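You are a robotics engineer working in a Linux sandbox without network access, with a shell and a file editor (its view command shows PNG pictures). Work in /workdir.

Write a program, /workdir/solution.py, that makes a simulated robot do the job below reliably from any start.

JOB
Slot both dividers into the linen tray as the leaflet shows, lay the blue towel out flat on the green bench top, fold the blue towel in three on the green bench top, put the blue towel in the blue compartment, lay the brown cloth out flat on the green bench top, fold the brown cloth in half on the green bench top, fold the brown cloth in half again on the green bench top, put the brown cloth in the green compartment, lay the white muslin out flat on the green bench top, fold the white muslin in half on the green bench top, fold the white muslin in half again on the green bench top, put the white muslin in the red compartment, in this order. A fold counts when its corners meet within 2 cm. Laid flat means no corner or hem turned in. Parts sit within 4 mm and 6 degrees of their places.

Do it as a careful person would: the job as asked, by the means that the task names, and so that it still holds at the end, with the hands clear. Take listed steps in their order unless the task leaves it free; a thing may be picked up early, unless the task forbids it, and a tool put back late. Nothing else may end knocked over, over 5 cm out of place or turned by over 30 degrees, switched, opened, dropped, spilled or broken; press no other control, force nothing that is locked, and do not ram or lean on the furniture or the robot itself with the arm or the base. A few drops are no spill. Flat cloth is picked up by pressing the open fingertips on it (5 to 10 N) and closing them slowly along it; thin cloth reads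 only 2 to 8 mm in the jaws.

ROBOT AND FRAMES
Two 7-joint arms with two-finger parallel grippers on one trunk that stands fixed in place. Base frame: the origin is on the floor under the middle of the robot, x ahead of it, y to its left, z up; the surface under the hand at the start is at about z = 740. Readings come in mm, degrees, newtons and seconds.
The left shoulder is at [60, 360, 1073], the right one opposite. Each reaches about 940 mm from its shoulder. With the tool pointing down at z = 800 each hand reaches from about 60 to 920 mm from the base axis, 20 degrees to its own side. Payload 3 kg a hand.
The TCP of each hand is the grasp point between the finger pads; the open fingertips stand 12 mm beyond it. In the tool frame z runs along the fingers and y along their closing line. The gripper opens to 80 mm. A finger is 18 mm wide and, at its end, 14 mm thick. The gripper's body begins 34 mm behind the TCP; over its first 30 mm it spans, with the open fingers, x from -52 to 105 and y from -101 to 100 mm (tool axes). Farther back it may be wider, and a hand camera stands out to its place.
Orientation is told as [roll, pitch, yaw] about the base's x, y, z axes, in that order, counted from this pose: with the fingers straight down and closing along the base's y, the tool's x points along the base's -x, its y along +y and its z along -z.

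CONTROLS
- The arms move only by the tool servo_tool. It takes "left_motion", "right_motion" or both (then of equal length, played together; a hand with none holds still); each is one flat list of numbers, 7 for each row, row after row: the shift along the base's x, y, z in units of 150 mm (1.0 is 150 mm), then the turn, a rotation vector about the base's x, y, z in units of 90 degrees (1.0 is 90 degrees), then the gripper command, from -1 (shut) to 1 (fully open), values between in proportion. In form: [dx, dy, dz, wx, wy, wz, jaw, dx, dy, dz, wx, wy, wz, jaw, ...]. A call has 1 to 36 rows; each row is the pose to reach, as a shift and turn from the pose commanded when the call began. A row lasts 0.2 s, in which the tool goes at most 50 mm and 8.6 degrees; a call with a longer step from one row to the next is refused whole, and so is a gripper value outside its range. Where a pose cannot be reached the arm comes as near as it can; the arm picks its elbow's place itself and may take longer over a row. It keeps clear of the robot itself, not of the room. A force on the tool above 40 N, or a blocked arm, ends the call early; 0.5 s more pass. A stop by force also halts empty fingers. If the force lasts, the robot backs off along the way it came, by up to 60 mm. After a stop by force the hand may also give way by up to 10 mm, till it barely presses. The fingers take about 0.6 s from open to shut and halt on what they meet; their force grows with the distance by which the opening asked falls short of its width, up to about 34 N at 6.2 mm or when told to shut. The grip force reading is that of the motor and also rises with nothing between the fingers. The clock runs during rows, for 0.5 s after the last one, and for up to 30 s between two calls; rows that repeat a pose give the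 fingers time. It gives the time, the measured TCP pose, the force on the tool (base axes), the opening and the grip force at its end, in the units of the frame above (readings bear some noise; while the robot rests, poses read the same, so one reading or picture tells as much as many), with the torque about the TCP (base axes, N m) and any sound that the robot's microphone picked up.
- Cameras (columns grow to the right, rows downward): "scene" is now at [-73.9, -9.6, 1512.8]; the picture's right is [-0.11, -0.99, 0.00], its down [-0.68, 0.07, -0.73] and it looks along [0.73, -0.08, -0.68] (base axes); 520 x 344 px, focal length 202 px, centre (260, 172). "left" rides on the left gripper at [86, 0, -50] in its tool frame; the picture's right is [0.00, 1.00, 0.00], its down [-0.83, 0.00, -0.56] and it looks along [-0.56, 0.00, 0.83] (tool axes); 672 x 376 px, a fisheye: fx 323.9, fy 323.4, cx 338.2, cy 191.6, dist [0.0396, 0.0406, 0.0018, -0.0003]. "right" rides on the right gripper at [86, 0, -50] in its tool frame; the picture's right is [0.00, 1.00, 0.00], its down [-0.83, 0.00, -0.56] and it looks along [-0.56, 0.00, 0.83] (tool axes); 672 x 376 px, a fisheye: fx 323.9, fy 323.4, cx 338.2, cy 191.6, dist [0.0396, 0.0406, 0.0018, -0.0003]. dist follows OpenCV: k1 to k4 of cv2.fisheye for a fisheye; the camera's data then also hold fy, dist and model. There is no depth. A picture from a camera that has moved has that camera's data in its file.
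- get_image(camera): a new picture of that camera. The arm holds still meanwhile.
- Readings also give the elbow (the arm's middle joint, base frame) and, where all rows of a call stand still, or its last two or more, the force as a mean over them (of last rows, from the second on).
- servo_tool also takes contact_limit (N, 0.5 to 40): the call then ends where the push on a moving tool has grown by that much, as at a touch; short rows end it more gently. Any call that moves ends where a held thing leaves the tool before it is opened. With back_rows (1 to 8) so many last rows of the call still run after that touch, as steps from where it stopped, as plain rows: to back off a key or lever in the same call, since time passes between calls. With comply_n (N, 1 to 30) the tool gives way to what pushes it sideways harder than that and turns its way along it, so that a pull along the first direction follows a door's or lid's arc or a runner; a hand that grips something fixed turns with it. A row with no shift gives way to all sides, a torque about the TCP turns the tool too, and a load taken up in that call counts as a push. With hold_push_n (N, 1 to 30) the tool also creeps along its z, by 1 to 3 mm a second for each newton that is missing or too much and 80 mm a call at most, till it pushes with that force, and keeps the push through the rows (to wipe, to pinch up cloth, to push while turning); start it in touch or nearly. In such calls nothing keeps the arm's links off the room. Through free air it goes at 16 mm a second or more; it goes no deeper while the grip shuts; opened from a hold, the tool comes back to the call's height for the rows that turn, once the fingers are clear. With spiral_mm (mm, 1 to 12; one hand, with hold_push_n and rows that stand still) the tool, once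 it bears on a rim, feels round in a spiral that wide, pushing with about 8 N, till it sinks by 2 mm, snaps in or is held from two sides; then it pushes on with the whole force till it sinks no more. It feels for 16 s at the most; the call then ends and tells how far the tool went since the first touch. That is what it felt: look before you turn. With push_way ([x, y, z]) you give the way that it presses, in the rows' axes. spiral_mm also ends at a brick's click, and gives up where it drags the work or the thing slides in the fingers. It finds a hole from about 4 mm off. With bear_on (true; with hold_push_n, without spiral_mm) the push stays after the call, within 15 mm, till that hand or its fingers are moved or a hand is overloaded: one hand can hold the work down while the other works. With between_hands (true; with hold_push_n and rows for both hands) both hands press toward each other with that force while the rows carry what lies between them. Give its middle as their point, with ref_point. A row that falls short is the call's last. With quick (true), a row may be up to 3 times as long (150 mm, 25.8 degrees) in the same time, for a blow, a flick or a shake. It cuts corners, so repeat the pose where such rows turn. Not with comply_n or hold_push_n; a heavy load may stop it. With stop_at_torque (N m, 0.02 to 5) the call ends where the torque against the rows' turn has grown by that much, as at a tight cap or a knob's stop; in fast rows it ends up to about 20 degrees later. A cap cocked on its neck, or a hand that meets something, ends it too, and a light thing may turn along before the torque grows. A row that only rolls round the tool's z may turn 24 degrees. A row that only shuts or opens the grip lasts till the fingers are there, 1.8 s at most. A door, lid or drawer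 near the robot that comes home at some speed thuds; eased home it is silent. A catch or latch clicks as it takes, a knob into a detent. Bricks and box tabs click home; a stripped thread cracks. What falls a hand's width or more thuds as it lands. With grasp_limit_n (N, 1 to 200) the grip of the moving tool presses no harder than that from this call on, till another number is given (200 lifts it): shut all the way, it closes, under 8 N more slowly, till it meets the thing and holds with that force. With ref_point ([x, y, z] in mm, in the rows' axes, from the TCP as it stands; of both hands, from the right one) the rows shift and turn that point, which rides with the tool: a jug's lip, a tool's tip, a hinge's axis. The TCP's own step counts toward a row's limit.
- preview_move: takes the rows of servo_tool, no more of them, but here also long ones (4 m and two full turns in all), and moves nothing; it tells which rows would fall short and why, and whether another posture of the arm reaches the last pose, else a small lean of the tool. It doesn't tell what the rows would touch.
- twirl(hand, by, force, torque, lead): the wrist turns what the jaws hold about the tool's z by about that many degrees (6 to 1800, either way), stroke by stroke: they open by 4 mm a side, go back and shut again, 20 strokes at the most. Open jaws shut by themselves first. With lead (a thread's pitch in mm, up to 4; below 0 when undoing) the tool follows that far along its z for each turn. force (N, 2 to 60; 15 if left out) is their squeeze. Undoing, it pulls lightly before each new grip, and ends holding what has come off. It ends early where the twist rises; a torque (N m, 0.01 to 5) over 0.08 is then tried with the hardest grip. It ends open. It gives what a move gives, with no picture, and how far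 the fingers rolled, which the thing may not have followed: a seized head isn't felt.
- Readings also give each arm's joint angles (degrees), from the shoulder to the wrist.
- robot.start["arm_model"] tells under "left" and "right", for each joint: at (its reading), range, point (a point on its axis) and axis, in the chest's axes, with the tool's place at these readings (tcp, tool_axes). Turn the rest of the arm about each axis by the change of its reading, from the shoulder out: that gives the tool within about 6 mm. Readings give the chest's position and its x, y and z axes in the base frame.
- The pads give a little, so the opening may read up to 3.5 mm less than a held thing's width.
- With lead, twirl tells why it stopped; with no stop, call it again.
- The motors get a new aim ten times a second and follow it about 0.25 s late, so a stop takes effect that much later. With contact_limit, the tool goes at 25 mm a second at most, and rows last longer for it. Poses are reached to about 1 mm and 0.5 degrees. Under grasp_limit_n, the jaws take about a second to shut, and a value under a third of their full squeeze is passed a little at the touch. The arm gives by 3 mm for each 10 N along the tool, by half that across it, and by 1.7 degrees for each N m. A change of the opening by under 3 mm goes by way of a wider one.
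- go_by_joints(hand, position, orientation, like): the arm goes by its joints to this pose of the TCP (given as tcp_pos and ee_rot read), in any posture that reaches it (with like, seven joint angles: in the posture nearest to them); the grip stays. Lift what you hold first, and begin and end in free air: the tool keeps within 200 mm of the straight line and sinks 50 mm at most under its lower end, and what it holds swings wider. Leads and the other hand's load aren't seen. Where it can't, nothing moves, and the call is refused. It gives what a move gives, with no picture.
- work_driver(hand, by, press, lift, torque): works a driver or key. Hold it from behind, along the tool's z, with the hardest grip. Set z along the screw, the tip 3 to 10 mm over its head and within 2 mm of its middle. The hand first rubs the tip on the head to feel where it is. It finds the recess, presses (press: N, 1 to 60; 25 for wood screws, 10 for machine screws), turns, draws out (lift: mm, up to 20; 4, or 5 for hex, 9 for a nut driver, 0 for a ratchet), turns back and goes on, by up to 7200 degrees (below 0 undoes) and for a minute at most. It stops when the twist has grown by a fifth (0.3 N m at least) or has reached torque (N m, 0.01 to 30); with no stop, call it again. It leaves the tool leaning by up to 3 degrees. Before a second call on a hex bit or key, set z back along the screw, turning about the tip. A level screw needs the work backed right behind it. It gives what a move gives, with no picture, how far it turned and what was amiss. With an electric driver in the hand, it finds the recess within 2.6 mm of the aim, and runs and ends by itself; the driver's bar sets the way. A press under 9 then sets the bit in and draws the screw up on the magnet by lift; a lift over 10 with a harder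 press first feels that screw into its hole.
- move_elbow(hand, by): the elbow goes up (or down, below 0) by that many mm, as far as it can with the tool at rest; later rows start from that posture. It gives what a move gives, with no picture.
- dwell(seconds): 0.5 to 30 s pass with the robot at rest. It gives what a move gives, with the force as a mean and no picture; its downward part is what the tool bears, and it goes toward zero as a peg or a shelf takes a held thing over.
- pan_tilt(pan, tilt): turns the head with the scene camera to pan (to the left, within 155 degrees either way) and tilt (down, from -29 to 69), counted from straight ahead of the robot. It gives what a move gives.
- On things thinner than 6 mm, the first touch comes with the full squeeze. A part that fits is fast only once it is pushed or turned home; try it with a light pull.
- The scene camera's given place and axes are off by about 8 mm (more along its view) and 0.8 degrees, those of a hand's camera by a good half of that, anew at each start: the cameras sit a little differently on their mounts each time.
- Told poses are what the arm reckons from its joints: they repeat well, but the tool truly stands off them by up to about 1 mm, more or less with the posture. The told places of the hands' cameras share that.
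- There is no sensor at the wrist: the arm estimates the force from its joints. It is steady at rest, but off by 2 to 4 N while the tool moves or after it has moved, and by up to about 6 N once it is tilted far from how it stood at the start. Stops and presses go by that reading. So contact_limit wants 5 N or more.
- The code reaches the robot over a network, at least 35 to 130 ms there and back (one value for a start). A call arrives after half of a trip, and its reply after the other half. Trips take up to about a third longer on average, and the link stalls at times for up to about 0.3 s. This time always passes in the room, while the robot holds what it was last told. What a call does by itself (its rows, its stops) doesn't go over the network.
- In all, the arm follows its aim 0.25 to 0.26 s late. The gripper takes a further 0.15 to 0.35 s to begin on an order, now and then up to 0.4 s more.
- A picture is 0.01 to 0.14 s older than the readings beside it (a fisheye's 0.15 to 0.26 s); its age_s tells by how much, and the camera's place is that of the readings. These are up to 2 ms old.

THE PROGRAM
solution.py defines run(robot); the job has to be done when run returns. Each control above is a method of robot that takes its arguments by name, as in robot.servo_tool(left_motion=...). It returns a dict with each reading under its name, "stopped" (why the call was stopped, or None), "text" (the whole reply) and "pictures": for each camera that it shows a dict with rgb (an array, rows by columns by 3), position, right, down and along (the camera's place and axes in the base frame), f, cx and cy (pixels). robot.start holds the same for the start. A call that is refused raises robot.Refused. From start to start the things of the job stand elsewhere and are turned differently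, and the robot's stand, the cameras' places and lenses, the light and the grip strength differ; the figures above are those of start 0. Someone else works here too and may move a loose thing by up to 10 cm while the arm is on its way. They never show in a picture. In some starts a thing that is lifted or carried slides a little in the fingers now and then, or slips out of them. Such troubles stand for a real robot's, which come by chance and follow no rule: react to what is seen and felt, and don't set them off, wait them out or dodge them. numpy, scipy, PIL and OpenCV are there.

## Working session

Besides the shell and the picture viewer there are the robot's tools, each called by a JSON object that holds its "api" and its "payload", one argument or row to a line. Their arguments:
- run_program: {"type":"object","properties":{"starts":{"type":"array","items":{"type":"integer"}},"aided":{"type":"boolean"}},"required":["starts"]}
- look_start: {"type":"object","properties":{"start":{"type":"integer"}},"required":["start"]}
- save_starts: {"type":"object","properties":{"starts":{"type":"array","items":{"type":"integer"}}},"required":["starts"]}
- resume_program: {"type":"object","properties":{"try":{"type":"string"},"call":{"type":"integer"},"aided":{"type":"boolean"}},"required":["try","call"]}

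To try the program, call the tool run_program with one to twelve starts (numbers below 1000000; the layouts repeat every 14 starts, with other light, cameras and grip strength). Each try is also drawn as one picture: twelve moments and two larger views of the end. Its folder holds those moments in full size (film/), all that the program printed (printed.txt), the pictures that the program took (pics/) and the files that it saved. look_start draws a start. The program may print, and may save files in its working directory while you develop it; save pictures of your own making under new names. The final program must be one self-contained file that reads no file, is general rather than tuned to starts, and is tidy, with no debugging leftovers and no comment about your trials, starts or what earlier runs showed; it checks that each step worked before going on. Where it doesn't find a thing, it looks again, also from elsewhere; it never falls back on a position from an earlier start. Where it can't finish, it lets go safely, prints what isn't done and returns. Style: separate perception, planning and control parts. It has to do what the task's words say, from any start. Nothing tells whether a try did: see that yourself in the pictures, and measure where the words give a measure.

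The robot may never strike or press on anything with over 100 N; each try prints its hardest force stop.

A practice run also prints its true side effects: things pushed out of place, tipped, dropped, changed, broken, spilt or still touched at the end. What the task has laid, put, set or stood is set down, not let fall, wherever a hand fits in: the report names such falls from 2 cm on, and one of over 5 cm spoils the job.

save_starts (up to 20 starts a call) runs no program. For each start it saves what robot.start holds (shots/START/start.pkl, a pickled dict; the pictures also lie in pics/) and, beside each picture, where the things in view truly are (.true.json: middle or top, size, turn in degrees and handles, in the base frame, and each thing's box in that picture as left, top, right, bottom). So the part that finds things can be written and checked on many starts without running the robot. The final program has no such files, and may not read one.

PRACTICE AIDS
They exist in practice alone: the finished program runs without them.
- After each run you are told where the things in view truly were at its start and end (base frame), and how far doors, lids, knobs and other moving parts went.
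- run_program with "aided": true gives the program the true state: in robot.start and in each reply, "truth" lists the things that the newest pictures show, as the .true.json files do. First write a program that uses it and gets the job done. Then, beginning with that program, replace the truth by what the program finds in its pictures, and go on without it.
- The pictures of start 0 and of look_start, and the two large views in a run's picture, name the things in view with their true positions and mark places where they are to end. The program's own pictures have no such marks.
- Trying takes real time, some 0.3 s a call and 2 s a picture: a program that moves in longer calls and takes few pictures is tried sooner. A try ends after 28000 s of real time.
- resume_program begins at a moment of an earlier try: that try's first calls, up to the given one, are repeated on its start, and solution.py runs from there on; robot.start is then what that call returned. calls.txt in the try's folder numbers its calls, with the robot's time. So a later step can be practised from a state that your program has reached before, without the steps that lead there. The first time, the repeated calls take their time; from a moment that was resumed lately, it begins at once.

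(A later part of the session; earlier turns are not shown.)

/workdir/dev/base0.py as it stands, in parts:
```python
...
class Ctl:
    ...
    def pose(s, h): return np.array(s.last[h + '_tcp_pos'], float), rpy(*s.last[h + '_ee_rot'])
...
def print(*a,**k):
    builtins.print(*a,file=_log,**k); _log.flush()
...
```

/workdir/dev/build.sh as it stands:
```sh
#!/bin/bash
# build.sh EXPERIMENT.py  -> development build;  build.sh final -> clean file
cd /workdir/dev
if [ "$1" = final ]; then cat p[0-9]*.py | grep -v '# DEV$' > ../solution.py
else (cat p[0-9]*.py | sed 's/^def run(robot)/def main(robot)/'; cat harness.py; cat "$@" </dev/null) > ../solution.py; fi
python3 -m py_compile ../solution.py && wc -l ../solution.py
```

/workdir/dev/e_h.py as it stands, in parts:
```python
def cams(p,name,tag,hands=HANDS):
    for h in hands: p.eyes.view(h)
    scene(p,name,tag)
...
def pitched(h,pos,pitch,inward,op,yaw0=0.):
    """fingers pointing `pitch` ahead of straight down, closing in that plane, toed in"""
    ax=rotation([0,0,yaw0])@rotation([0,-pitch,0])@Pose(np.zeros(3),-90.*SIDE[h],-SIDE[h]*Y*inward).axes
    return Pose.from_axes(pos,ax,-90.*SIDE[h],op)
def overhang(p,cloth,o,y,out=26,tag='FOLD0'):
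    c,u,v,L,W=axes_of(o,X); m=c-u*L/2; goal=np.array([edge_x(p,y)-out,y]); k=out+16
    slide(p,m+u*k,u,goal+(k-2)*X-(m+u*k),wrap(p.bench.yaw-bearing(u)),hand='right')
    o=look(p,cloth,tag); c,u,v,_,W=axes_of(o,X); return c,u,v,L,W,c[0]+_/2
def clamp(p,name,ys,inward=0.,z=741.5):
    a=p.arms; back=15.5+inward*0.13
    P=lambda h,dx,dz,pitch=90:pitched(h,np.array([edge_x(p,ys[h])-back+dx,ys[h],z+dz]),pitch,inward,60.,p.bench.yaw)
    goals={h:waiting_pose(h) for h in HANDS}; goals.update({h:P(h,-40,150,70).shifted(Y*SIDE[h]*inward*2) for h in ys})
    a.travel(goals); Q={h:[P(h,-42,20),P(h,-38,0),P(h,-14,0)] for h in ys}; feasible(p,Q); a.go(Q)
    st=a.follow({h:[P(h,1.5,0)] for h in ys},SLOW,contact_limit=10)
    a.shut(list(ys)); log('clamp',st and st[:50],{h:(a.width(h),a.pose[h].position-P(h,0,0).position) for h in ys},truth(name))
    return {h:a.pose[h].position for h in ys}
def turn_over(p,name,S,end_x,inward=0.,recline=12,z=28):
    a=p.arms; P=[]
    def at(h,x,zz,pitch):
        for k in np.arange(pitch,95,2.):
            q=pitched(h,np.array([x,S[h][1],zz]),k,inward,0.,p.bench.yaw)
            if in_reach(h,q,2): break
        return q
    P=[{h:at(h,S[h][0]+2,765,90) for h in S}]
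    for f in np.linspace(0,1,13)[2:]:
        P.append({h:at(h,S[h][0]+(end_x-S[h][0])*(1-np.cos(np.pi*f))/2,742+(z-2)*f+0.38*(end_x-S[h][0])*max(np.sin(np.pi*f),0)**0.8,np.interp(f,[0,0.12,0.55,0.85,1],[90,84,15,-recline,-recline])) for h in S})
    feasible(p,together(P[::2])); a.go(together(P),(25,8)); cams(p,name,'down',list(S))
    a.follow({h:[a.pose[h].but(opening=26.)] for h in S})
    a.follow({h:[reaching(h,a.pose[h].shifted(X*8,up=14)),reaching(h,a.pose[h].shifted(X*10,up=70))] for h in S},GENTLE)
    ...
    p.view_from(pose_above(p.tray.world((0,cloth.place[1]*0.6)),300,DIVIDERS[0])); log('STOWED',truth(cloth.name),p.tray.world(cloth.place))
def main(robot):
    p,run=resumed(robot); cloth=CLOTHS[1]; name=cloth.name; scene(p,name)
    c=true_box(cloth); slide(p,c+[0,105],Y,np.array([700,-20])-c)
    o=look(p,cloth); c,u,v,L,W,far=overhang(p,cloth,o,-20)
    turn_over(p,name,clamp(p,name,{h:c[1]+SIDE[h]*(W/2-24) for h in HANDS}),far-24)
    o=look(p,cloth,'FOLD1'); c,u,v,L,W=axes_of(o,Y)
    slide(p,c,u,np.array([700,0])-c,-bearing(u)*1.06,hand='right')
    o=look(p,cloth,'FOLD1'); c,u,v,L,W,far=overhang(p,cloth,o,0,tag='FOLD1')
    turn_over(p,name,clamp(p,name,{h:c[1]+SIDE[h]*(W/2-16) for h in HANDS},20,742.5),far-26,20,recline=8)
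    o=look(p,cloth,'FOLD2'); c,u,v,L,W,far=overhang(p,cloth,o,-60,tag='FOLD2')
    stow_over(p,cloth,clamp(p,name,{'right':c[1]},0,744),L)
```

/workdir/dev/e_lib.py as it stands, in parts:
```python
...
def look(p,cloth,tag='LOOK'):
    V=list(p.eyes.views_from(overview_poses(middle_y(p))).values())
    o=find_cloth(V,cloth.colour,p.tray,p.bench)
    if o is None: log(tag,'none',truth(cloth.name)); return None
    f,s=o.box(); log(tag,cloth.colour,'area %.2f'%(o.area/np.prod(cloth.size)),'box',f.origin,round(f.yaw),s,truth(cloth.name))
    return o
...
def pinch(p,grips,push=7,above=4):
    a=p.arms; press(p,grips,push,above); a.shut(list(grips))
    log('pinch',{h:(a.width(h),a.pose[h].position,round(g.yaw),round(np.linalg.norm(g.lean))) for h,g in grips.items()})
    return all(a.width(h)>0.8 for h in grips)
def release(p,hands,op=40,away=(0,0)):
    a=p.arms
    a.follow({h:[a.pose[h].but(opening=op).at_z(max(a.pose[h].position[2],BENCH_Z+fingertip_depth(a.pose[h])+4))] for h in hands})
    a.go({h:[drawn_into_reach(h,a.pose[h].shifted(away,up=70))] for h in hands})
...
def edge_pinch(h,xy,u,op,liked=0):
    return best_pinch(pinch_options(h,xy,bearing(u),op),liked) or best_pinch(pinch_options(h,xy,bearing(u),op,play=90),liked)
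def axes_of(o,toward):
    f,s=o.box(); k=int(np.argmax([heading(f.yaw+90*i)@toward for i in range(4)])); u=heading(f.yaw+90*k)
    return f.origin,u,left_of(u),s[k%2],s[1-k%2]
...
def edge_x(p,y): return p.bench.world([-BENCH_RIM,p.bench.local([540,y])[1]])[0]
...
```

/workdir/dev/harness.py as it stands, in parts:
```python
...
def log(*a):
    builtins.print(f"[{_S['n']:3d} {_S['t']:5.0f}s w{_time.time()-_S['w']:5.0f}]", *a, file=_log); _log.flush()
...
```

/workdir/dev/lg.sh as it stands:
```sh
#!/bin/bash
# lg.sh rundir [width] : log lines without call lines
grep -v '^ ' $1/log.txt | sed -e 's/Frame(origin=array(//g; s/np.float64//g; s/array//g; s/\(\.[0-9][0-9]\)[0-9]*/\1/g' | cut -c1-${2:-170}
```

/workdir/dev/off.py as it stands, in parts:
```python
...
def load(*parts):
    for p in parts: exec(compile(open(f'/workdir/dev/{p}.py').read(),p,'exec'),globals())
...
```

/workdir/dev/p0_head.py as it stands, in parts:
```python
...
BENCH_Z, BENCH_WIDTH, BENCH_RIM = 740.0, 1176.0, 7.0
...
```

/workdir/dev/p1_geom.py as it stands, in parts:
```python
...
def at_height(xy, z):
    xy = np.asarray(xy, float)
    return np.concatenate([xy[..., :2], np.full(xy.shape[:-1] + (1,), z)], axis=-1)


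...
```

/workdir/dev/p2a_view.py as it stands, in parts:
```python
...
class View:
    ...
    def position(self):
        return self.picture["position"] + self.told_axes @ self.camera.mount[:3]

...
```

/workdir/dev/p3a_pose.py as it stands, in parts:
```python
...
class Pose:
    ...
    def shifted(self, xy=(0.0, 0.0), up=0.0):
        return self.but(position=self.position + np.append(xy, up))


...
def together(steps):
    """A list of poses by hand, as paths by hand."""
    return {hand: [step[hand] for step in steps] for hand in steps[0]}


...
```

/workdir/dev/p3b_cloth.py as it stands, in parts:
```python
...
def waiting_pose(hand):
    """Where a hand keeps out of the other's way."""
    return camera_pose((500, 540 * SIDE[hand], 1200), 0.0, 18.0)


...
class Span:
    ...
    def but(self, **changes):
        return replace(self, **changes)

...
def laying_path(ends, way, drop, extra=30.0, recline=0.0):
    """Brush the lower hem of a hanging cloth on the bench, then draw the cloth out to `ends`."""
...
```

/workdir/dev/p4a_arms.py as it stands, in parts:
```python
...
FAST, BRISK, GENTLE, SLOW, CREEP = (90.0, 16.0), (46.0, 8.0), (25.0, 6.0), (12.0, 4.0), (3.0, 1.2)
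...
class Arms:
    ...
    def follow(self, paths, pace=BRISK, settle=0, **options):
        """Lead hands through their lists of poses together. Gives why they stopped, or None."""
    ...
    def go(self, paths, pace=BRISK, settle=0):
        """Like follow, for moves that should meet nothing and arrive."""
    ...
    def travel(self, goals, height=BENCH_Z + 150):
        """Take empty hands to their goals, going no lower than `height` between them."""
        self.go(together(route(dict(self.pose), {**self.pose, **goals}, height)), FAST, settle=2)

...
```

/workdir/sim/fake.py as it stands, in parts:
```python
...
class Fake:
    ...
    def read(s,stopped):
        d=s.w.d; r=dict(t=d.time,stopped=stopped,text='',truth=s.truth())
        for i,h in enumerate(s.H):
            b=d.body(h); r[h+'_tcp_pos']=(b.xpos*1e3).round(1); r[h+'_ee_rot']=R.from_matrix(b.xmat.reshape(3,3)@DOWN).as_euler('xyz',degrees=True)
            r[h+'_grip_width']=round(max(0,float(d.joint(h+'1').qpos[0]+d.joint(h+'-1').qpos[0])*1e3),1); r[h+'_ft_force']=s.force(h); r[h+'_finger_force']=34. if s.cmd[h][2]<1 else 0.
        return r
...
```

```bash
cd /workdir; dev/lg.sh runs/016_start6 200; echo; dev/lg.sh runs/017_start6 200; echo; dev/lg.sh runs/018_start6 200
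```

```text
[  0     0s w  308] RESUMED 015_start6 106.2
[  1     0s w  309]  ([[864, 29, 741], [598, 21, 741], [592, -238, 741], [855, -238, 741]], 0.95, 751.0)
[  9   118s w  344] LOOK brown area 0.96 box [702.2   3. ] 89 [278.8 269.9] ([[837, 138, 741], [571, 132, 741], [566, -129, 741], [827, -130, 741]], 0.96, 752.0)
[ 13   126s w  364] pinch {'left': (8.7, ([704.5, 123.5, 753.4]), -91, 0), 'right': (9.9, ([ 700.3, -117.3,  753.2]), 89, 0)}
[ 17   128s w  375] up ([[690, 138, 748], [688, 133, 742], [675, -129, 741], [687, -128, 753]], 0.13, 872.0)
[ 21   132s w  411] down ([[743, 138, 741], [749, 128, 741], [711, -133, 741], [727, -133, 741]], 0.41, 774.0)
[ 26   138s w  431] FOLD1 brown area 0.48 box [676.7   4.3] 86 [279.5 138.7] ([[745, 137, 741], [751, 128, 741], [710, -131, 741], [726, -131, 741]], 0.49, 758.0)
[ 31   152s w  468] pinch {'right': (2.4, ([677.1,   5.1, 754.1]), -4, 0)}
[ 35   154s w  485] up ([[745, 20, 761], [733, 23, 753], [747, -24, 757], [734, -38, 764]], 0.12, 879.0)
[ 39   158s w  512] down ([[743, 40, 741], [739, 39, 742], [743, 22, 751], [704, -20, 741]], 0.22, 777.0)
[ 44   163s w  523] FOLD2 brown area 0.22 box [675.1 -17.2] 81 [139.  138.6] ([[743, 41, 741], [739, 40, 742], [743, 22, 752], [704, -20, 741]], 0.23, 777.0)
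[ 44   163s w  523] END

[  0     0s w    1] RESUMED 015_start6 106.2
[  1     0s w    2]  ([[864, 29, 741], [598, 21, 741], [592, -238, 741], [855, -238, 741]], 0.95, 751.0)
[  9   118s w   39] LOOK brown area 0.96 box [703.2   2.2] 89 [278.5 269. ] ([[837, 137, 741], [571, 131, 741], [565, -130, 741], [827, -131, 741]], 0.94, 752.0)
[ 14   131s w   91] pinch {'left': (2.1, ([704.9, 120.3, 753.8]), -91, 0), 'right': (2.1, ([ 699.3, -116.5,  753.7]), 89, 0)}
[ 18   132s w  106] up ([[698, 147, 762], [702, 131, 749], [693, -134, 750], [694, -123, 752]], 0.09, 883.0)
[ 22   137s w  136] down ([[732, 146, 741], [739, 132, 741], [734, -133, 741], [737, -123, 742]], 0.44, 783.0)
[ 27   143s w  157] FOLD1 brown area 0.50 box [672.   4.] -90 [281.3 137.3] ([[731, 144, 741], [738, 130, 742], [734, -133, 741], [737, -123, 742]], 0.49, 753.0)
[ 35   157s w  209] FOLD1 brown area 0.50 box [698.7   2.7] 5 [284.4 137.9] ([[841, -46, 741], [829, -53, 741], [568, -73, 741], [577, -73, 742]], 0.5, 752.0)
[ 35   157s w  209] clear 41.00
[ 40   170s w  265] pinch {'left': (2.4, ([695.4,  50.5, 756.1]), -85, 20), 'right': (3.0, ([703.3, -44.5, 756.4]), 95, 20)}
[ 44   172s w  286] up ([[728, -61, 748], [723, -53, 741], [697, -79, 760], [697, -76, 772]], 0.1, 880.0)
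[ 45   175s w  307] Traceback (most recent call last):
<run_path>.Setback: stopped in row 5 (left hand): the arm was blocked (hand on the other arm); the commanded pose is now the measured one

[ 45   175s w  307] END

[  0     0s w    1] RESUMED 015_start6 106.2
[  1     0s w    1]  ([[864, 29, 741], [598, 21, 741], [592, -238, 741], [855, -238, 741]], 0.95, 751.0)
[  9   118s w   28] LOOK brown area 0.96 box [702.3   2.9] 89 [278.9 269.8] ([[838, 137, 741], [572, 131, 741], [566, -130, 741], [827, -131, 741]], 0.95, 752.0)
[ 14   131s w   63] pinch {'left': (2.1, ([702.3, 123.5, 753.6]), -91, 0), 'right': (2.1, ([ 698.8, -118.1,  753.2]), 89, 0)}
[ 18   133s w   77] up ([[694, 148, 767], [700, 131, 749], [693, -133, 751], [693, -122, 753]], 0.1, 885.0)
[ 22   137s w  105] down ([[728, 147, 741], [740, 130, 741], [734, -134, 741], [734, -123, 742]], 0.45, 783.0)
[ 27   142s w  122] FOLD1 brown area 0.50 box [671.8   4. ] 89 [282.6 139.7] ([[727, 145, 741], [739, 129, 742], [734, -134, 741], [734, -124, 742]], 0.51, 752.0)
[ 35   157s w  157] FOLD1 brown area 0.49 box [692.6   0.5] 9 [284.6 137.4] ([[840, -33, 741], [828, -45, 742], [572, -89, 741], [582, -87, 742]], 0.51, 752.0)
[ 35   157s w  157] clear 44.52
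[ 40   170s w  194] pinch {'left': (2.7, ([684.6,  49.3, 756. ]), -81, 20), 'right': (9.9, ([701.5, -49. , 756.1]), 99, 20)}
[ 44   172s w  210] up ([[711, -61, 746], [708, -56, 744], [671, -38, 741], [691, -60, 759]], 0.09, 881.0)
[ 48   177s w  239] down ([[746, -53, 741], [748, -44, 741], [707, -26, 741], [713, -65, 741]], 0.23, 784.0)
[ 53   182s w  257] FOLD2 brown area 0.25 box [669.4   4.1] -79 [146.8 145.3] ([[746, -54, 741], [749, -44, 741], [707, -26, 741], [713, -65, 741]], 0.26, 774.0)
[ 57   191s w  283] pinch {'right': (3.9, ([682.7,   7.1, 758.1]), 101, 0)}
[ 60   193s w  295] lifted ([[731, -44, 850], [723, -37, 844], [694, -16, 835], [705, -59, 852]], 0.11, 881.0)
[ 64   199s w  335] in ([[909, -588, 761], [904, -578, 756], [884, -549, 753], [895, -592, 760]], 0.15, 785.0)
[ 68   204s w  354] STOWED ([[894, -592, 753], [890, -581, 752], [875, -549, 756], [882, -591, 758]], 0.16, 785.0) [ 847.6 -532.8]
[ 68   204s w  354] END
```

```bash
cd /workdir/dev; python3 - <<'E'
s=open('e_h.py').read()
s=s.replace("back=15.5+inward*0.13","back=18.5+inward*0.13").replace("pitch,inward,60.,p.bench.yaw)\n    goals","pitch,inward,70.,p.bench.yaw)\n    goals")
s=s.replace("def overhang(p,cloth,o,y,out=26","def overhang(p,cloth,o,y,out=23")
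s=s.replace("P=[{h:at(h,S[h][0]+2,765,90) for h in S}]","P=[{h:at(h,S[h][0]+1,765,90) for h in S}]")
s=s.replace("def main(robot):","""def stow_top(p,cloth,o,toward,target,floor,op=68,tag='TOP'):
    a=p.arms; name=cloth.name; c,u,v,L,W=axes_of(o,toward); h='right'
    G=edge_pinch(h,c-u*(L/2-29),v,op,90); pinch(p,{h:G},push=9,above=10); q=a.pose[h].but(opening=0.0)
    a.go({h:[q.shifted(u*25,up=60),q.shifted(u*60,up=L+5)]},GENTLE); cams(p,name,'lifted',[h])
    E={h:q.but(position=at_height(target-u*(L/2-29),floor+20))}
    a.go(together(laying_path(E,-u,L-40,extra=20)),GENTLE); cams(p,name,'down',[h]); release(p,[h],50,-u*4)
    return look(p,cloth,tag)
def main(robot):""")
s=s.replace("    o=look(p,cloth,'FOLD2'); c,u,v,L,W,far=overhang(p,cloth,o,-60,tag='FOLD2')","    o=look(p,cloth,'FOLD2'); o=stow_top(p,cloth,o,X,np.array([690,-30]),BENCH_Z,tag='FOLD2')\n    c,u,v,L,W,far=overhang(p,cloth,o,-60,tag='FOLD2')")
open('e_h.py','w').write(s)
E
./build.sh e_lib.py e_cal.py e_h.py
```

```text
1475 ../solution.py
```

{"api": "resume_program", "payload": {
  "try": "015_start6",
  "call": 67,
  "aided": true
}}

```text
start 6: the program ran to its end; ended at 143 s after 25 calls; force stops 2, the hardest at 63 N; side effects: press cloth is still touched; picture: runs/020_start6/film.png
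truly, at the start (base frame, mm): long divider middle [764.0, -382.0, 761.0], turned -92.0 degrees; short divider middle [856.0, -245.0, 761.0], turned 2.0 degrees; blue towel middle [674.0, -221.0, 760.0], its own corners [[748.0, -128.0, 741.0], [649.0, -179.0, 741.0], [621.0, -246.0, 788.0], [773.0, -281.0, 741.0]], 25% lying open; green bench top top [913.0, -245.0, 740.0], turned -90.0 degrees; blue compartment top [756.0, -716.0, 746.0], turned -90.0 degrees; brown cloth middle [731.0, 2.0, 755.0], its own corners [[795.0, 43.0, 741.0], [662.0, 82.0, 762.0], [634.0, 1.0, 741.0], [830.0, -86.0, 741.0]], 36% lying open; green compartment top [847.0, -533.0, 746.0], turned -90.0 degrees; white muslin middle [729.0, 286.0, 755.0], its own corners [[780.0, 300.0, 741.0], [715.0, 338.0, 741.0], [590.0, 276.0, 741.0], [794.0, 214.0, 741.0]], 31% lying open; red compartment top [664.0, -533.0, 746.0], turned -90.0 degrees
truly, at the end (base frame, mm): long divider middle [764.0, -382.0, 761.0], turned -92.0 degrees; short divider middle [880.0, -244.0, 745.0], turned -179.0 degrees; blue towel middle [782.0, -725.0, 775.0], its own corners [[815.0, -765.0, 747.0], [737.0, -737.0, 747.0], [640.0, -728.0, 762.0], [834.0, -786.0, 754.0]], 15% lying open; green bench top top [913.0, -245.0, 740.0], turned -90.0 degrees; blue compartment top [756.0, -716.0, 746.0], turned -90.0 degrees; brown cloth middle [646.0, -20.0, 741.0], its own corners [[784.0, 112.0, 741.0], [515.0, 113.0, 741.0], [515.0, -151.0, 724.0], [775.0, -152.0, 741.0]], 95% lying open; green compartment top [847.0, -533.0, 746.0], turned -90.0 degrees; white muslin middle [729.0, 286.0, 755.0], its own corners [[780.0, 300.0, 741.0], [715.0, 338.0, 741.0], [590.0, 276.0, 741.0], [794.0, 214.0, 741.0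]], 31% lying open; red compartment top [664.0, -533.0, 746.0], turned -90.0 degrees; gift box left lid wing middle [634.0, -104.0, 581.0], turned to 0.0 degrees (shut 90.0, open 0.0); gift box left back ear middle [624.0, -205.0, 581.0], turned to 0.0 degrees (shut 90.0, open 0.0); gift box left side middle [623.0, -307.0, 581.0], turned to 0.0 degrees (shut 90.0, open 0.0); gift box lid middle [738.0, -107.0, 581.0], turned to 0.0 degrees (shut 90.0, open 0.0); sesame tin middle [763.0, 95.0, 601.0], turned -90.0 degrees; gift box back wall middle [738.0, -204.0, 581.0], turned to -0.0 degrees (shut 90.0, open 0.0); gift box lid flap middle [738.0, -15.0, 581.0], turned to 0.0 degrees (shut 90.0, open 0.0)
truly, parts that move: gift box left lid wing turns from 90 (shut) to 0 (open) degrees: 0 at the start, 0 to 0 on the way, 0 at the end; gift box left back ear turns from 90 (shut) to 0 (open) degrees: 0 at the start, 0 to 0 on the way, 0 at the end; gift box left side turns from 90 (shut) to 0 (open) degrees: 0 at the start, 0 to 0 on the way, 0 at the end; gift box left front ear turns from 90 (shut) to 0 (open) degrees: -0 at the start, -0 to -0 on the way, -0 at the end; gift box lid turns from 90 (shut) to 0 (open) degrees: 0 at the start, 0 to 0 on the way, 0 at the end; gift box back wall turns from 90 (shut) to 0 (open) degrees: -0 at the start, -0 to -0 on the way, -0 at the end; gift box lid flap turns from 90 (shut) to 0 (open) degrees: 0 at the start, 0 to 0 on the way, 0 at the end
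_over(p,name,clamp(p,name,{h:c[1]+SIDE[h]*(W/2-24) for h in HANDS}),far-24)
    ~~~~~~~~~^^^^^^^^^^^^^^^^^^^^^^^^^^^^^^^^^^^^^^^^^^^^^^^^^^^^^^^^^^^^^^^^^^^^^^
  File "solution.py", line 1445, in turn_over
    feasible(p,together(P[::2])); a.go(together(P),(25,8)); cams(p,name,'down',list(S))
                                  ~~~~^^^^^^^^^^^^^^^^^^^^
  File "solution.py", line 1037, in go
    raise Setback(stopped)
<run_path>.Setback: stopped in row 2 (right hand): the force on the tool passed its limit at 63 N (the readings are from after the stop); the commanded pose is now the measured one
```

```bash
cd /workdir; tail -22 runs/020_start6/log.txt | cut -c1-330 | grep -v "^ *File\|^  *[a-z~^]"; ls runs/020_start6 runs/020_start6/film; grep -n "clamp\|def hem_clamp\|def overh" dev/e_g.py | cut -c1-200; dev/lg.sh runs/015_start9 200 | tail -20
```

```text
   .  18  131.5 10 {'quick': True} l[475.5  92.2 891.5][ 70.   0. -90.] F[2. 3. 3.] w69.9 g0 r[ 475.3 -132.7  892. ][-70.   0.  90.] F[ 5. -0.  3.] w69.9 g0 
   .  20  133.2 5  l[500.4  92.5 741.9][ 90.   0. -90.] F[1. 3. 2.] w69.9 g0 r[ 500.6 -133.2  741.5][-90.   0.  90.] F[ 3. -2.  2.] w69.9 g0 
   .  21  134.5 2 {'contact_limit': 10} l[518.1  93.4 740.5][ 90.   0. -90.] F[2. 2. 3.] w69.9 g0 r[ 516.6 -132.   741.5][-90.   0.  90.] F[ 3. -3.  4.] w69.9 g0 
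   .  22  135.8 1  l[518.4  93.4 728.7][ 88.   0. -90.] F[1. 3. 2.] w34.2 g0 r[ 516.9 -132.4  726.7][-88.   0.  90.] F[10. -2. -5.] w28.8 g32 STOP stopped in row 1 (left hand): the force on the tool passed its limit at 48 N (the readings are from after the 
   .  23  141.6 2  l[518.   93.3 726.9][ 88.   0. -90.] F[  0.   2. -11.] w28.8 g32 
[ 23   142s w   91] clamp None {'left': (28.8, array([  2.6,   0.6, -14.6])), 'right': (28.8, array([  1.9,   0.3, -14.8]))} ([[784, 112, 741], [515, 113, 740], [507, -152, 737], [775, -152, 741]], 0.96, 749.0)
   .  25  142.6 22  l[518.1  93.3 727. ][ 88.   0. -90.] F[  6.   1. -14.] w28.8 g32 r[ 515.  -132.2  727.9][-87.   0.  91.] F[ 5. -3.  4.] w44.1 g0 STOP stopped in row 2 (right hand): the force on the tool passed its limit at 63 N (the readings are from after the
[ 25   143s w   96] Traceback (most recent call last):
<run_path>.Setback: stopped in row 2 (right hand): the force on the tool passed its limit at 63 N (the readings are from after the stop); the commanded pose is now the measured one

[ 25   143s w   96] END
runs/020_start6:
cal.pkl
calls.txt
film
film.png
log.txt
pics
printed.txt
solution.py
truth.txt

runs/020_start6/film:
00_106s.png
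01_106s.png
02_106s.png
03_114s.png
04_120s.png
05_120s.png
06_128s.png
07_128s.png
08_134s.png
09_142s.png
10_142s.png
11_143s.png
[167   264s w 1272] FOLD1 brown area 0.34 box [667.6  -1.3] -1 [254.3 107.1] ([[508, 27, 737], [516, -26, 741], [788, -31, 755], [783, 10, 741]], 0.39, 759.0)
[167   264s w 1272] edge [33.6  0. ] 1
[175   274s w 1313] FOLD1 brown area 0.29 box [650.   1.] 0 [217.3 107.2] ([[521, 28, 690], [512, -25, 701], [754, -25, 755], [748, 15, 741]], 0.35, 759.0)
[175   274s w 1313] edge [34.4  0. ] 0
[183   285s w 1353] FOLD1 brown area 0.24 box [632.   1.] 0 [181.3 107.3] ([[529, 27, 656], [511, -24, 665], [718, -26, 755], [713, 15, 741]], 0.29, 759.0)
[189   293s w 1380] overhang None {'right': (10.1, ([-2.6,  0.2, -0.5]))}
[192   298s w 1420] down ([[630, 23, 755], [658, -19, 757], [692, -28, 741], [687, 15, 740]], 0.14, 780.0)
[197   304s w 1438] FOLD2 brown area 0.17 box [684.   0.] 0 [125.3 109.3] ([[632, 23, 756], [668, -21, 755], [693, -28, 741], [688, 15, 740]], 0.18, 773.0)
[197   304s w 1438] edge [114.4   0. ] 0
[205   316s w 1476] FOLD3 brown area 0.12 box [586.   1.] 90 [111.3  89.3] ([[515, 23, 754], [547, -16, 751], [576, -29, 742], [573, 13, 740]], 0.18, 763.0)
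[205   316s w 1476] edge [34.4  0. ] 0
[213   326s w 1518] FOLD3 brown area 0.10 box [ 894.6 -111.5] 74 [174.9  45.8] ([[591, 40, 1], [518, -4, 1], [686, -42, 1], [679, 65, 2]], 0.27, 34.0)
[213   326s w 1518] edge [365.8   0. ] 16
[213   326s w 1518] slide out of reach
[216   328s w 1524] FOLD3 brown area 0.09 box [ 893.8 -111.8] 74 [173.7  45.2] ([[591, 40, 1], [518, -4, 1], [686, -42, 1], [679, 65, 2]], 0.27, 34.0)
[222   336s w 1542] overhang None {'right': (0.0, ([-0.8, -0.3,  0.5]))}
[224   340s w 1549] lifted ([[591, 40, 1], [518, -4, 1], [686, -42, 1], [679, 65, 2]], 0.27, 34.0)
[227   346s w 1561] in ([[591, 40, 1], [518, -4, 1], [686, -42, 1], [679, 65, 2]], 0.27, 34.0)
[231   351s w 1570] STOWED ([[591, 40, 1], [518, -4, 1], [686, -42, 1], [679, 65, 2]], 0.27, 34.0) [ 847.  -383.4]
[231   351s w 1570] END
```

View /workdir/runs/020_start6/film.png

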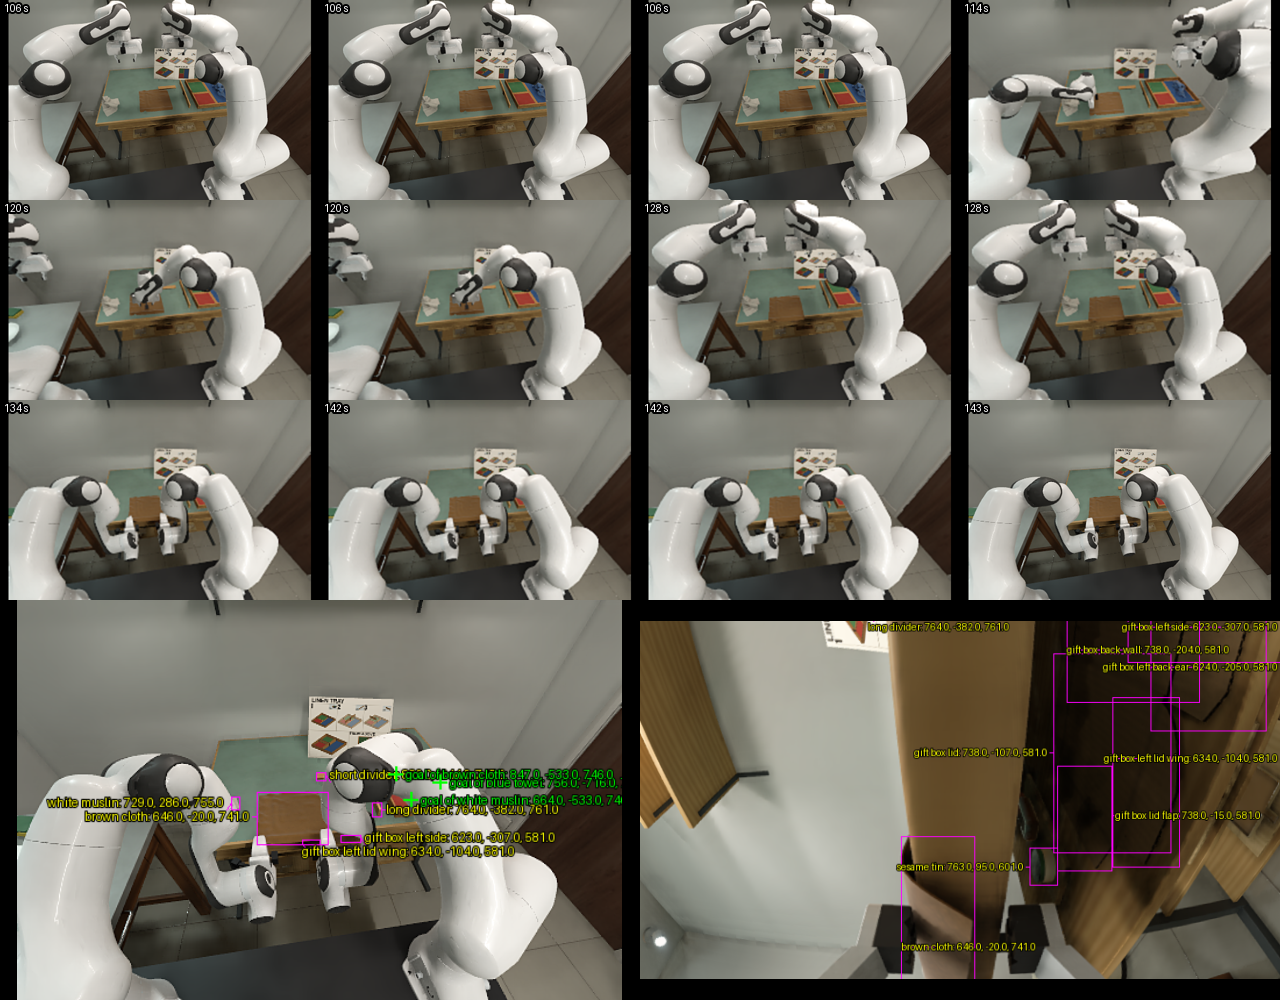

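```bash
cd /workdir; grep -B5 "overhang None" runs/015_start9/log.txt | cut -c1-250 | head -8; cd dev; python3 - <<'E'
s=open('e_h.py').read()
s=s.replace("def clamp(p,name,ys,inward=0.,z=741.5):\n    a=p.arms; back=18.5+inward*0.13","""BACK=[]
def feel_edge(p,y):
    a=p.arms; h='left'; P=lambda dx,z,k=90:pitched(h,np.array([edge_x(p,y)+dx,y,z]),k,0,0.,p.bench.yaw)
    a.travel({'right':waiting_pose('right'),h:P(-60,890,70)}); a.go({h:[P(-60,760),P(-50,727),P(-30,727)]},settle=2)
    st=a.follow({h:[P(-5,727)]},CREEP,contact_limit=7); log('felt',a.pose[h].position,edge_x(p,y),st); BACK.append(edge_x(p,y)-a.pose[h].position[0])
    a.go({h:[P(-50,727),P(-60,760),P(-60,890,70)]})
def clamp(p,name,ys,inward=0.,z=741.5):
    a=p.arms; back=BACK[0]+6+inward*0.13""")
s=s.replace("    o=look(p,cloth); c,u,v,L,W,far=overhang(p,cloth,o,-20)","    feel_edge(p,230); o=look(p,cloth); c,u,v,L,W,far=overhang(p,cloth,o,-20)")
s=s.replace("c,u,v,L,W=axes_of(o,X); m=c-u*L/2;","out+=BACK[0]-12; c,u,v,L,W=axes_of(o,X); m=c-u*L/2;")
open('e_h.py','w').write(s)
E
./build.sh e_lib.py e_cal.py e_h.py
```

```text
[136   220s w 1071] LOOK brown area 0.61 box [628.  -16.9] -90 [275.2 173.3] ([[712, 119, 742], [528, 112, 662], [530, -156, 663], [702, -155, 741]], 0.68, 749.0)
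   . 137  224.2 10 {'quick': True} l[473.5  99.1 892.1][ 70.  -0. -90.] F[-0. -1. -1.] w60.1 g0 r[ 472.  -132.8  892.3][-70.  -0.  90.] F[2. 2. 0.] w59.8 g0 
   . 139  225.9 5  l[502.8  98.4 741.2][ 90.  -0. -90.] F[-0. -3. -2.] w60.1 g0 r[ 503.7 -132.   740.6][-90.   0.  90.] F[-1.  2.  0.] w59.8 g0 
   . 140  227.2 2 {'contact_limit': 10} l[517.9  98.6 741. ][ 90.  -0. -90.] F[-1. -5. -4.] w60.3 g1 r[ 516.5 -132.8  741.7][-90.   0.  90.] F[0. 2. 0.] w60.1 g0 
   . 143  229.2 1  l[514.4  97.9 741.5][ 90.   0. -90.] F[-7. -4. -2.] w2.1 g30 r[ 515.3 -132.9  742.1][-90.   0.  90.] F[-4.  2.  0.] w2.1 g31 
[143   229s w 1108] overhang None {'left': (2.1, array([-3.1, -0.8,  0. ])), 'right': (2.1, array([-1.9, -0.3,  0.6]))}
--
[183   285s w 1353] FOLD1 brown area 0.24 box [632.   1.] 0 [181.3 107.3] ([[529, 27, 656], [511, -24, 665], [718, -26, 755], [713, 15, 741]], 0.29, 759.0)
1481 ../solution.py
```

{"api": "resume_program", "payload": {
  "try": "015_start6",
  "call": 67,
  "aided": true
}}

```text
start 6: the program ran to its end; ended at 195 s after 59 calls; force stops 0; side effects: press cloth is still touched; picture: runs/021_start6/film.png
truly, at the start (base frame, mm): long divider middle [764.0, -382.0, 761.0], turned -92.0 degrees; short divider middle [856.0, -245.0, 761.0], turned 2.0 degrees; blue towel middle [674.0, -221.0, 760.0], its own corners [[748.0, -128.0, 741.0], [649.0, -179.0, 741.0], [621.0, -246.0, 788.0], [773.0, -281.0, 741.0]], 25% lying open; green bench top top [913.0, -245.0, 740.0], turned -90.0 degrees; blue compartment top [756.0, -716.0, 746.0], turned -90.0 degrees; brown cloth middle [731.0, 2.0, 755.0], its own corners [[795.0, 43.0, 741.0], [662.0, 82.0, 762.0], [634.0, 1.0, 741.0], [830.0, -86.0, 741.0]], 36%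 lying open; green compartment top [847.0, -533.0, 746.0], turned -90.0 degrees; white muslin middle [729.0, 286.0, 755.0], its own corners [[780.0, 300.0, 741.0], [715.0, 338.0, 741.0], [590.0, 276.0, 741.0], [794.0, 214.0, 741.0]], 31% lying open; red compartment top [664.0, -533.0, 746.0], turned -90.0 degrees
truly, at the end (base frame, mm): long divider middle [764.0, -382.0, 761.0], turned -92.0 degrees; short divider middle [880.0, -244.0, 745.0], turned -179.0 degrees; blue towel middle [782.0, -725.0, 775.0], its own corners [[815.0, -765.0, 747.0], [737.0, -737.0, 747.0], [640.0, -728.0, 762.0], [834.0, -786.0, 754.0]], 15% lying open; green bench top top [913.0, -245.0, 740.0], turned -90.0 degrees; blue compartment top [756.0, -716.0, 746.0], turned -90.0 degrees; brown cloth middle [652.0, 0.0, 761.0], its own corners [[782.0, -62.0, 741.0], [772.0, -58.0, 750.0], [557.0, -64.0, 829.0], [563.0, -68.0, 824.0]], 42% lying open; green compartment top [847.0, -533.0, 746.0], turned -90.0 degrees; white muslin middle [729.0, 286.0, 755.0], its own corners [[780.0, 300.0, 741.0], [715.0, 338.0, 741.0], [590.0, 276.0, 741.0], [794.0, 214.0, 741.0]], 31% lying open; red compartment top [664.0, -533.0, 746.0], turned -90.0 degrees; gift box left side middle [623.0, -307.0, 581.0], turned to 0.0 degrees (shut 90.0, open 0.0); gift box left front ear middle [623.0, -409.0, 581.0], turned to -0.0 degrees (shut 90.0, open 0.0)
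truly, parts that move: gift box left lid wing turns from 90 (shut) to 0 (open) degrees: 0 at the start, 0 to 0 on the way, 0 at the end; gift box left back ear turns from 90 (shut) to 0 (open) degrees: 0 at the start, 0 to 0 on the way, 0 at the end; gift box left side turns from 90 (shut) to 0 (open) degrees: 0 at the start, 0 to 0 on the way, 0 at the end; gift box left front ear turns from 90 (shut) to 0 (open) degrees: -0 at the start, -0 to -0 on the way, -0 at the end
    ~~~~^^^^^^^^^^^^
  File "solution.py", line 1478, in main
    turn_over(p,name,clamp(p,name,{h:c[1]+SIDE[h]*(W/2-16) for h in HANDS},20,742.5),far-26,20,recline=8)
    ~~~~~~~~~^^^^^^^^^^^^^^^^^^^^^^^^^^^^^^^^^^^^^^^^^^^^^^^^^^^^^^^^^^^^^^^^^^^^^^^^^^^^^^^^^^^^^^^^^^^^
  File "solution.py", line 1451, in turn_over
    feasible(p,together(P[::2])); a.go(together(P),(25,8)); cams(p,name,'down',list(S))
                                  ~~~~^^^^^^^^^^^^^^^^^^^^
  File "solution.py", line 1040, in go
    raise Setback(f"the {hand} hand fell short")
<run_path>.Setback: the left hand fell short
```

```bash
cd /workdir; dev/lg.sh runs/021_start6 330; grep '^   \.' runs/021_start6/log.txt | tail -6 | cut -c1-260; ls runs/021_start6/pics | grep png | tr '\n' ' '
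```

```text
[  0     0s w    2] RESUMED 015_start6 106.2
[  1     0s w    3]  ([[864, 29, 741], [598, 21, 741], [592, -238, 741], [855, -238, 741]], 0.95, 751.0)
[  9   121s w   35] felt [515.7 230.1 727.4] 534.13 stopped in row 6 (left hand): the force on the tool changed by as much as was asked; the commanded pose now lies on the row's line, as far along as the tool got
[ 13   127s w   47] LOOK brown area 0.96 box [703.2 -28.1] 89 [280.5 268.1] ([[838, 108, 741], [572, 100, 741], [567, -161, 741], [829, -160, 741]], 0.96, 752.0)
[ 21   138s w   77] FOLD0 brown area 0.82 box [660. -20.] -90 [277.3 233.3] ([[771, 118, 741], [517, 109, 718], [523, -154, 716], [770, -147, 741]], 0.89, 749.0)
[ 26   146s w   90] clamp None {'left': (1.5, ([ 2. , -0.2,  0. ])), 'right': (1.8, ([1.6, 0.1, 0.3]))} ([[771, 118, 741], [519, 109, 742], [524, -155, 742], [770, -147, 741]], 0.9, 756.0)
[ 31   151s w  122] down ([[768, 116, 741], [751, 109, 760], [751, -155, 756], [766, -148, 741]], 0.49, 760.0)
[ 36   156s w  136] FOLD1 brown area 0.49 box [703.9 -18.5] 88 [278.5 138.2] ([[770, 117, 741], [765, 109, 752], [762, -157, 741], [766, -148, 741]], 0.5, 759.0)
[ 44   171s w  178] FOLD1 brown area 0.49 box [701.9   2. ] 0 [281.3 137.3] ([[837, -66, 741], [827, -62, 751], [564, -62, 741], [574, -66, 741]], 0.51, 760.0)
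[ 52   181s w  202] FOLD1 brown area 0.43 box [664.   3.] 0 [241.3 135.3] ([[783, -62, 741], [773, -58, 751], [508, -63, 731], [516, -67, 735]], 0.49, 760.0)
[ 57   193s w  220] clamp None {'left': (2.1, ([ 1. , -0.7,  0.5])), 'right': (2.1, ([ 1.5, -0.3, -0.1]))} ([[783, -62, 741], [773, -58, 751], [506, -64, 743], [515, -67, 742]], 0.5, 760.0)
[ 58   193s w  222] preview left hand would fall short: row 3, 4, 5, 6 (row 3: joint 5 at its end (1 is at the shoulder); short by 60.0 mm and 26.0 degrees; another posture of the arm reaches the last pose) right hand would fall short: row 4, 5, 6 (row 4: joint 6 at i
[ 59   195s w  234] Traceback (most recent call last):
<run_path>.Setback: the left hand fell short

[ 59   195s w  234] END
   .  50  181.1 8 {'quick': True} l[ 705.3  157.7 1148. ][-0. 16.  0.] F[-2. -1.  1.] w80.1 g0 r[ 705.2 -157.1 1148.7][ 0. 16.  0.] F[-1.  5.  1.] w80.1 g0 
   .  53  187.7 12 {'quick': True} l[466.2  94.3 893. ][  71.   -7. -109.] F[0. 1. 1.] w69.9 g0 r[466.3 -88.4 891.9][-71.  -7. 109.] F[ 5. -2.  4.] w69.9 g0 
   .  55  189.7 5  l[493.4  55.2 742. ][  90.    0. -110.] F[0. 3. 3.] w69.9 g0 r[493.1 -48.6 742.7][-90.  -0. 110.] F[ 5. -1.  1.] w69.9 g0 
   .  56  190.9 2 {'contact_limit': 10} l[507.9  54.  742.9][  90.   -0. -110.] F[1. 3. 2.] w69.9 g0 r[508.1 -49.  742.3][-90.  -0. 110.] F[ 6. -0.  2.] w69.9 g0 
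   .  57  193.1 1  l[507.8  54.  743. ][  90.   -0. -110.] F[1. 2. 2.] w2.1 g32 r[508.1 -49.  742.4][-90.  -0. 110.] F[5. 0. 2.] w2.1 g32 
   .  59  195.2 22  l[546.   52.8 821.5][  64.   -9. -108.] F[1. 1. 2.] w2.1 g32 r[557.3 -49.8 827.7][-58. -11. 107.] F[ 4. -1.  0.] w2.1 g32 
086_right.png 087_scene.png 100_left.png 101_right.png 110_left.png 111_right.png 120_left.png 121_right.png 122_scene.png 126_left.png 127_right.png 136_left.png 137_right.png 145_left.png 146_right.png 
```

```bash
cd /workdir; python3 - <<'E'
import pickle,glob,numpy as np
B=[]
for f in sorted(glob.glob('runs/01[0-5]_*/cal.pkl')):
    t,b,c=pickle.load(open(f,'rb')); 
    x0=b['origin'][0]+b['origin'][1]*np.tan(np.radians(b['yaw'])); B.append((x0,b['yaw'],b['origin'][1]))
B=np.array(B); print(len(B),B[:,0].round(1),B[:,1].round(2))
E
sed -n '/^def main/,$p' dev/e_g.py | cut -c1-260; cat dev/mkcal.py; python3 - <<'E'
import json,glob
for s in range(14):
    out={}
    for f in glob.glob(f'/workdir/shots/{s}/*.true.json')+glob.glob(f'/workdir/shots/{s}/pics/*.true.json'):
        t=json.load(open(f))
        for x in (t['things'] if isinstance(t,dict) else t): out[x['name']]=x
    print(s,[(n[:9],[int(v) for v in (x.get('centre') or x.get('top'))[:2]]) for n,x in out.items() if not any(k in n for k in('compart','gift','divider'))])
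E
```

```text
30 [539.4 541.1 540.1 539.9 540.2 539.7 539.5 538.8 540.9 541.  539.4 540.6
 541.1 540.1 540.6 539.8 540.6 540.1 539.9 539.7 539.4 538.7 541.  540.5
 539.6 540.8 540.8 540.3 540.4 539.9] [-0.   -0.14 -0.07 -0.04  0.03 -0.02 -0.02 -0.03 -0.13  0.06 -0.03  0.02
 -0.1   0.01  0.08 -0.06  0.08  0.01  0.07  0.01 -0.01 -0.01 -0.11  0.1
 -0.04 -0.02 -0.09  0.    0.07 -0.06]
def main(robot):
    p=Workplace(robot); n=layout(robot); p.survey(); log('LAYOUT',n); off=p.bench.origin[1]-393
    if n<4:
        p.arms.travel({'left':waiting_pose('left')})
        for d in DIVIDERS:
            try: DividerWork(p,d).run()
            except GiveUp as e: log('GIVEUP',e)
        carry_heap(p,CLOTHS[1],'left',np.array([900,280+off]),1000,790)
        o=unfold(p,CLOTHS[0],4)
        if o: blue_folds(p,CLOTHS[0],o,n)
    else:
        carry_heap(p,CLOTHS[0],'right',p.tray.world((0,-91)),1100,820)
        o=unfold(p,CLOTHS[1],6)
        if o: square_folds(p,CLOTHS[1],o,*SQ[(n-4)%8])
# mkcal.py : embed calibrations of the newest runs, by layout, for resumed experiments
import pickle,sys,glob,re
out={}
for run in sys.argv[1:]:
    t,b,c=pickle.load(open(f'/workdir/runs/{run}/cal.pkl','rb'))
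    L=lambda d:{k:(v.tolist() if hasattr(v,'tolist') else v) for k,v in d.items()}
    times={int(l.split()[0]):float(l.split()[1]) for l in open(f'/workdir/runs/{run}/calls.txt') if l[0].isdigit()}
    out[run]=(L(t),L(b),{h:L(x) for h,x in c.items()},sorted(set(times.values())))
open('/workdir/dev/e_cal.py','w').write('CAL='+repr(out)+'''
def resumed(robot):
    run=min(CAL,key=lambda r:min(abs(t-robot.start['t']) for t in CAL[r][3])+(0 if HINT is None else 9*(HINT(robot) not in r)))
    t,b,c,_=CAL[run]; p=Workplace(robot)
    A=lambda d:{k:(np.array(v) if isinstance(v,list) else v) for k,v in d.items()}
    p.tray=Frame(**A(t)); p.bench=Frame(**A(b))
    for h in c: p.eyes.cameras[h].__dict__.update(A(c[h]))
    for h in HANDS: p.arms.pose[h]=p.arms.pose[h].but(yaw=wrap(p.arms.pose[h].yaw+60*SIDE[h])-60*SIDE[h])
    __import__("pickle").dump((p.tray.__dict__, p.bench.__dict__, {h: c.__dict__ for h, c in p.eyes.cameras.items()}), open("cal.pkl", "wb"))
    log('RESUMED',run,robot.start['t']); return p,run
HINT=None
''')
0 [('blue towe', [682, -182]), ('green ben', [913, -195]), ('brown clo', [751, 73]), ('white mus', [728, 319]), ('linen tra', [756, -575])]
1 [('blue towe', [721, -78]), ('brown clo', [740, 169]), ('white mus', [725, 428]), ('linen tra', [756, -475])]
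2 [('blue towe', [672, -175]), ('green ben', [913, -195]), ('brown clo', [796, 91]), ('white mus', [714, 287])]
3 [('blue towe', [686, -165]), ('green ben', [913, -195]), ('brown clo', [796, 91]), ('white mus', [714, 287]), ('linen tra', [756, -575])]
4 [('blue towe', [677, -174]), ('green ben', [913, -195]), ('brown clo', [820, 72]), ('white mus', [707, 315]), ('linen tra', [756, -575])]
5 [('blue towe', [713, -184]), ('green ben', [913, -195]), ('brown clo', [768, 59]), ('white mus', [714, 287])]
6 [('blue towe', [674, -221]), ('green ben', [913, -245]), ('brown clo', [731, 2]), ('white mus', [729, 286])]
7 [('blue towe', [694, -177]), ('green ben', [913, -195]), ('brown clo', [807, 51]), ('white mus', [721, 315])]
8 [('blue towe', [694, -177]), ('green ben', [913, -195]), ('brown clo', [776, 62]), ('white mus', [748, 314])]
9 [('blue towe', [726, -78]), ('green ben', [913, -95]), ('brown clo', [770, 180]), ('white mus', [719, 424]), ('linen tra', [756, -475])]
10 [('blue towe', [645, -164]), ('green ben', [913, -195]), ('brown clo', [732, 77]), ('white mus', [708, 318])]
11 [('blue towe', [744, -174]), ('green ben', [913, -195]), ('brown clo', [764, 56]), ('white mus', [692, 319]), ('linen tra', [756, -575])]
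12 [('blue towe', [694, -227]), ('brown clo', [752, 8]), ('white mus', [714, 237])]
13 [('blue towe', [726, -179]), ('green ben', [913, -195]), ('brown clo', [828, 57]), ('white mus', [729, 310]), ('linen tra', [756, -575])]
```

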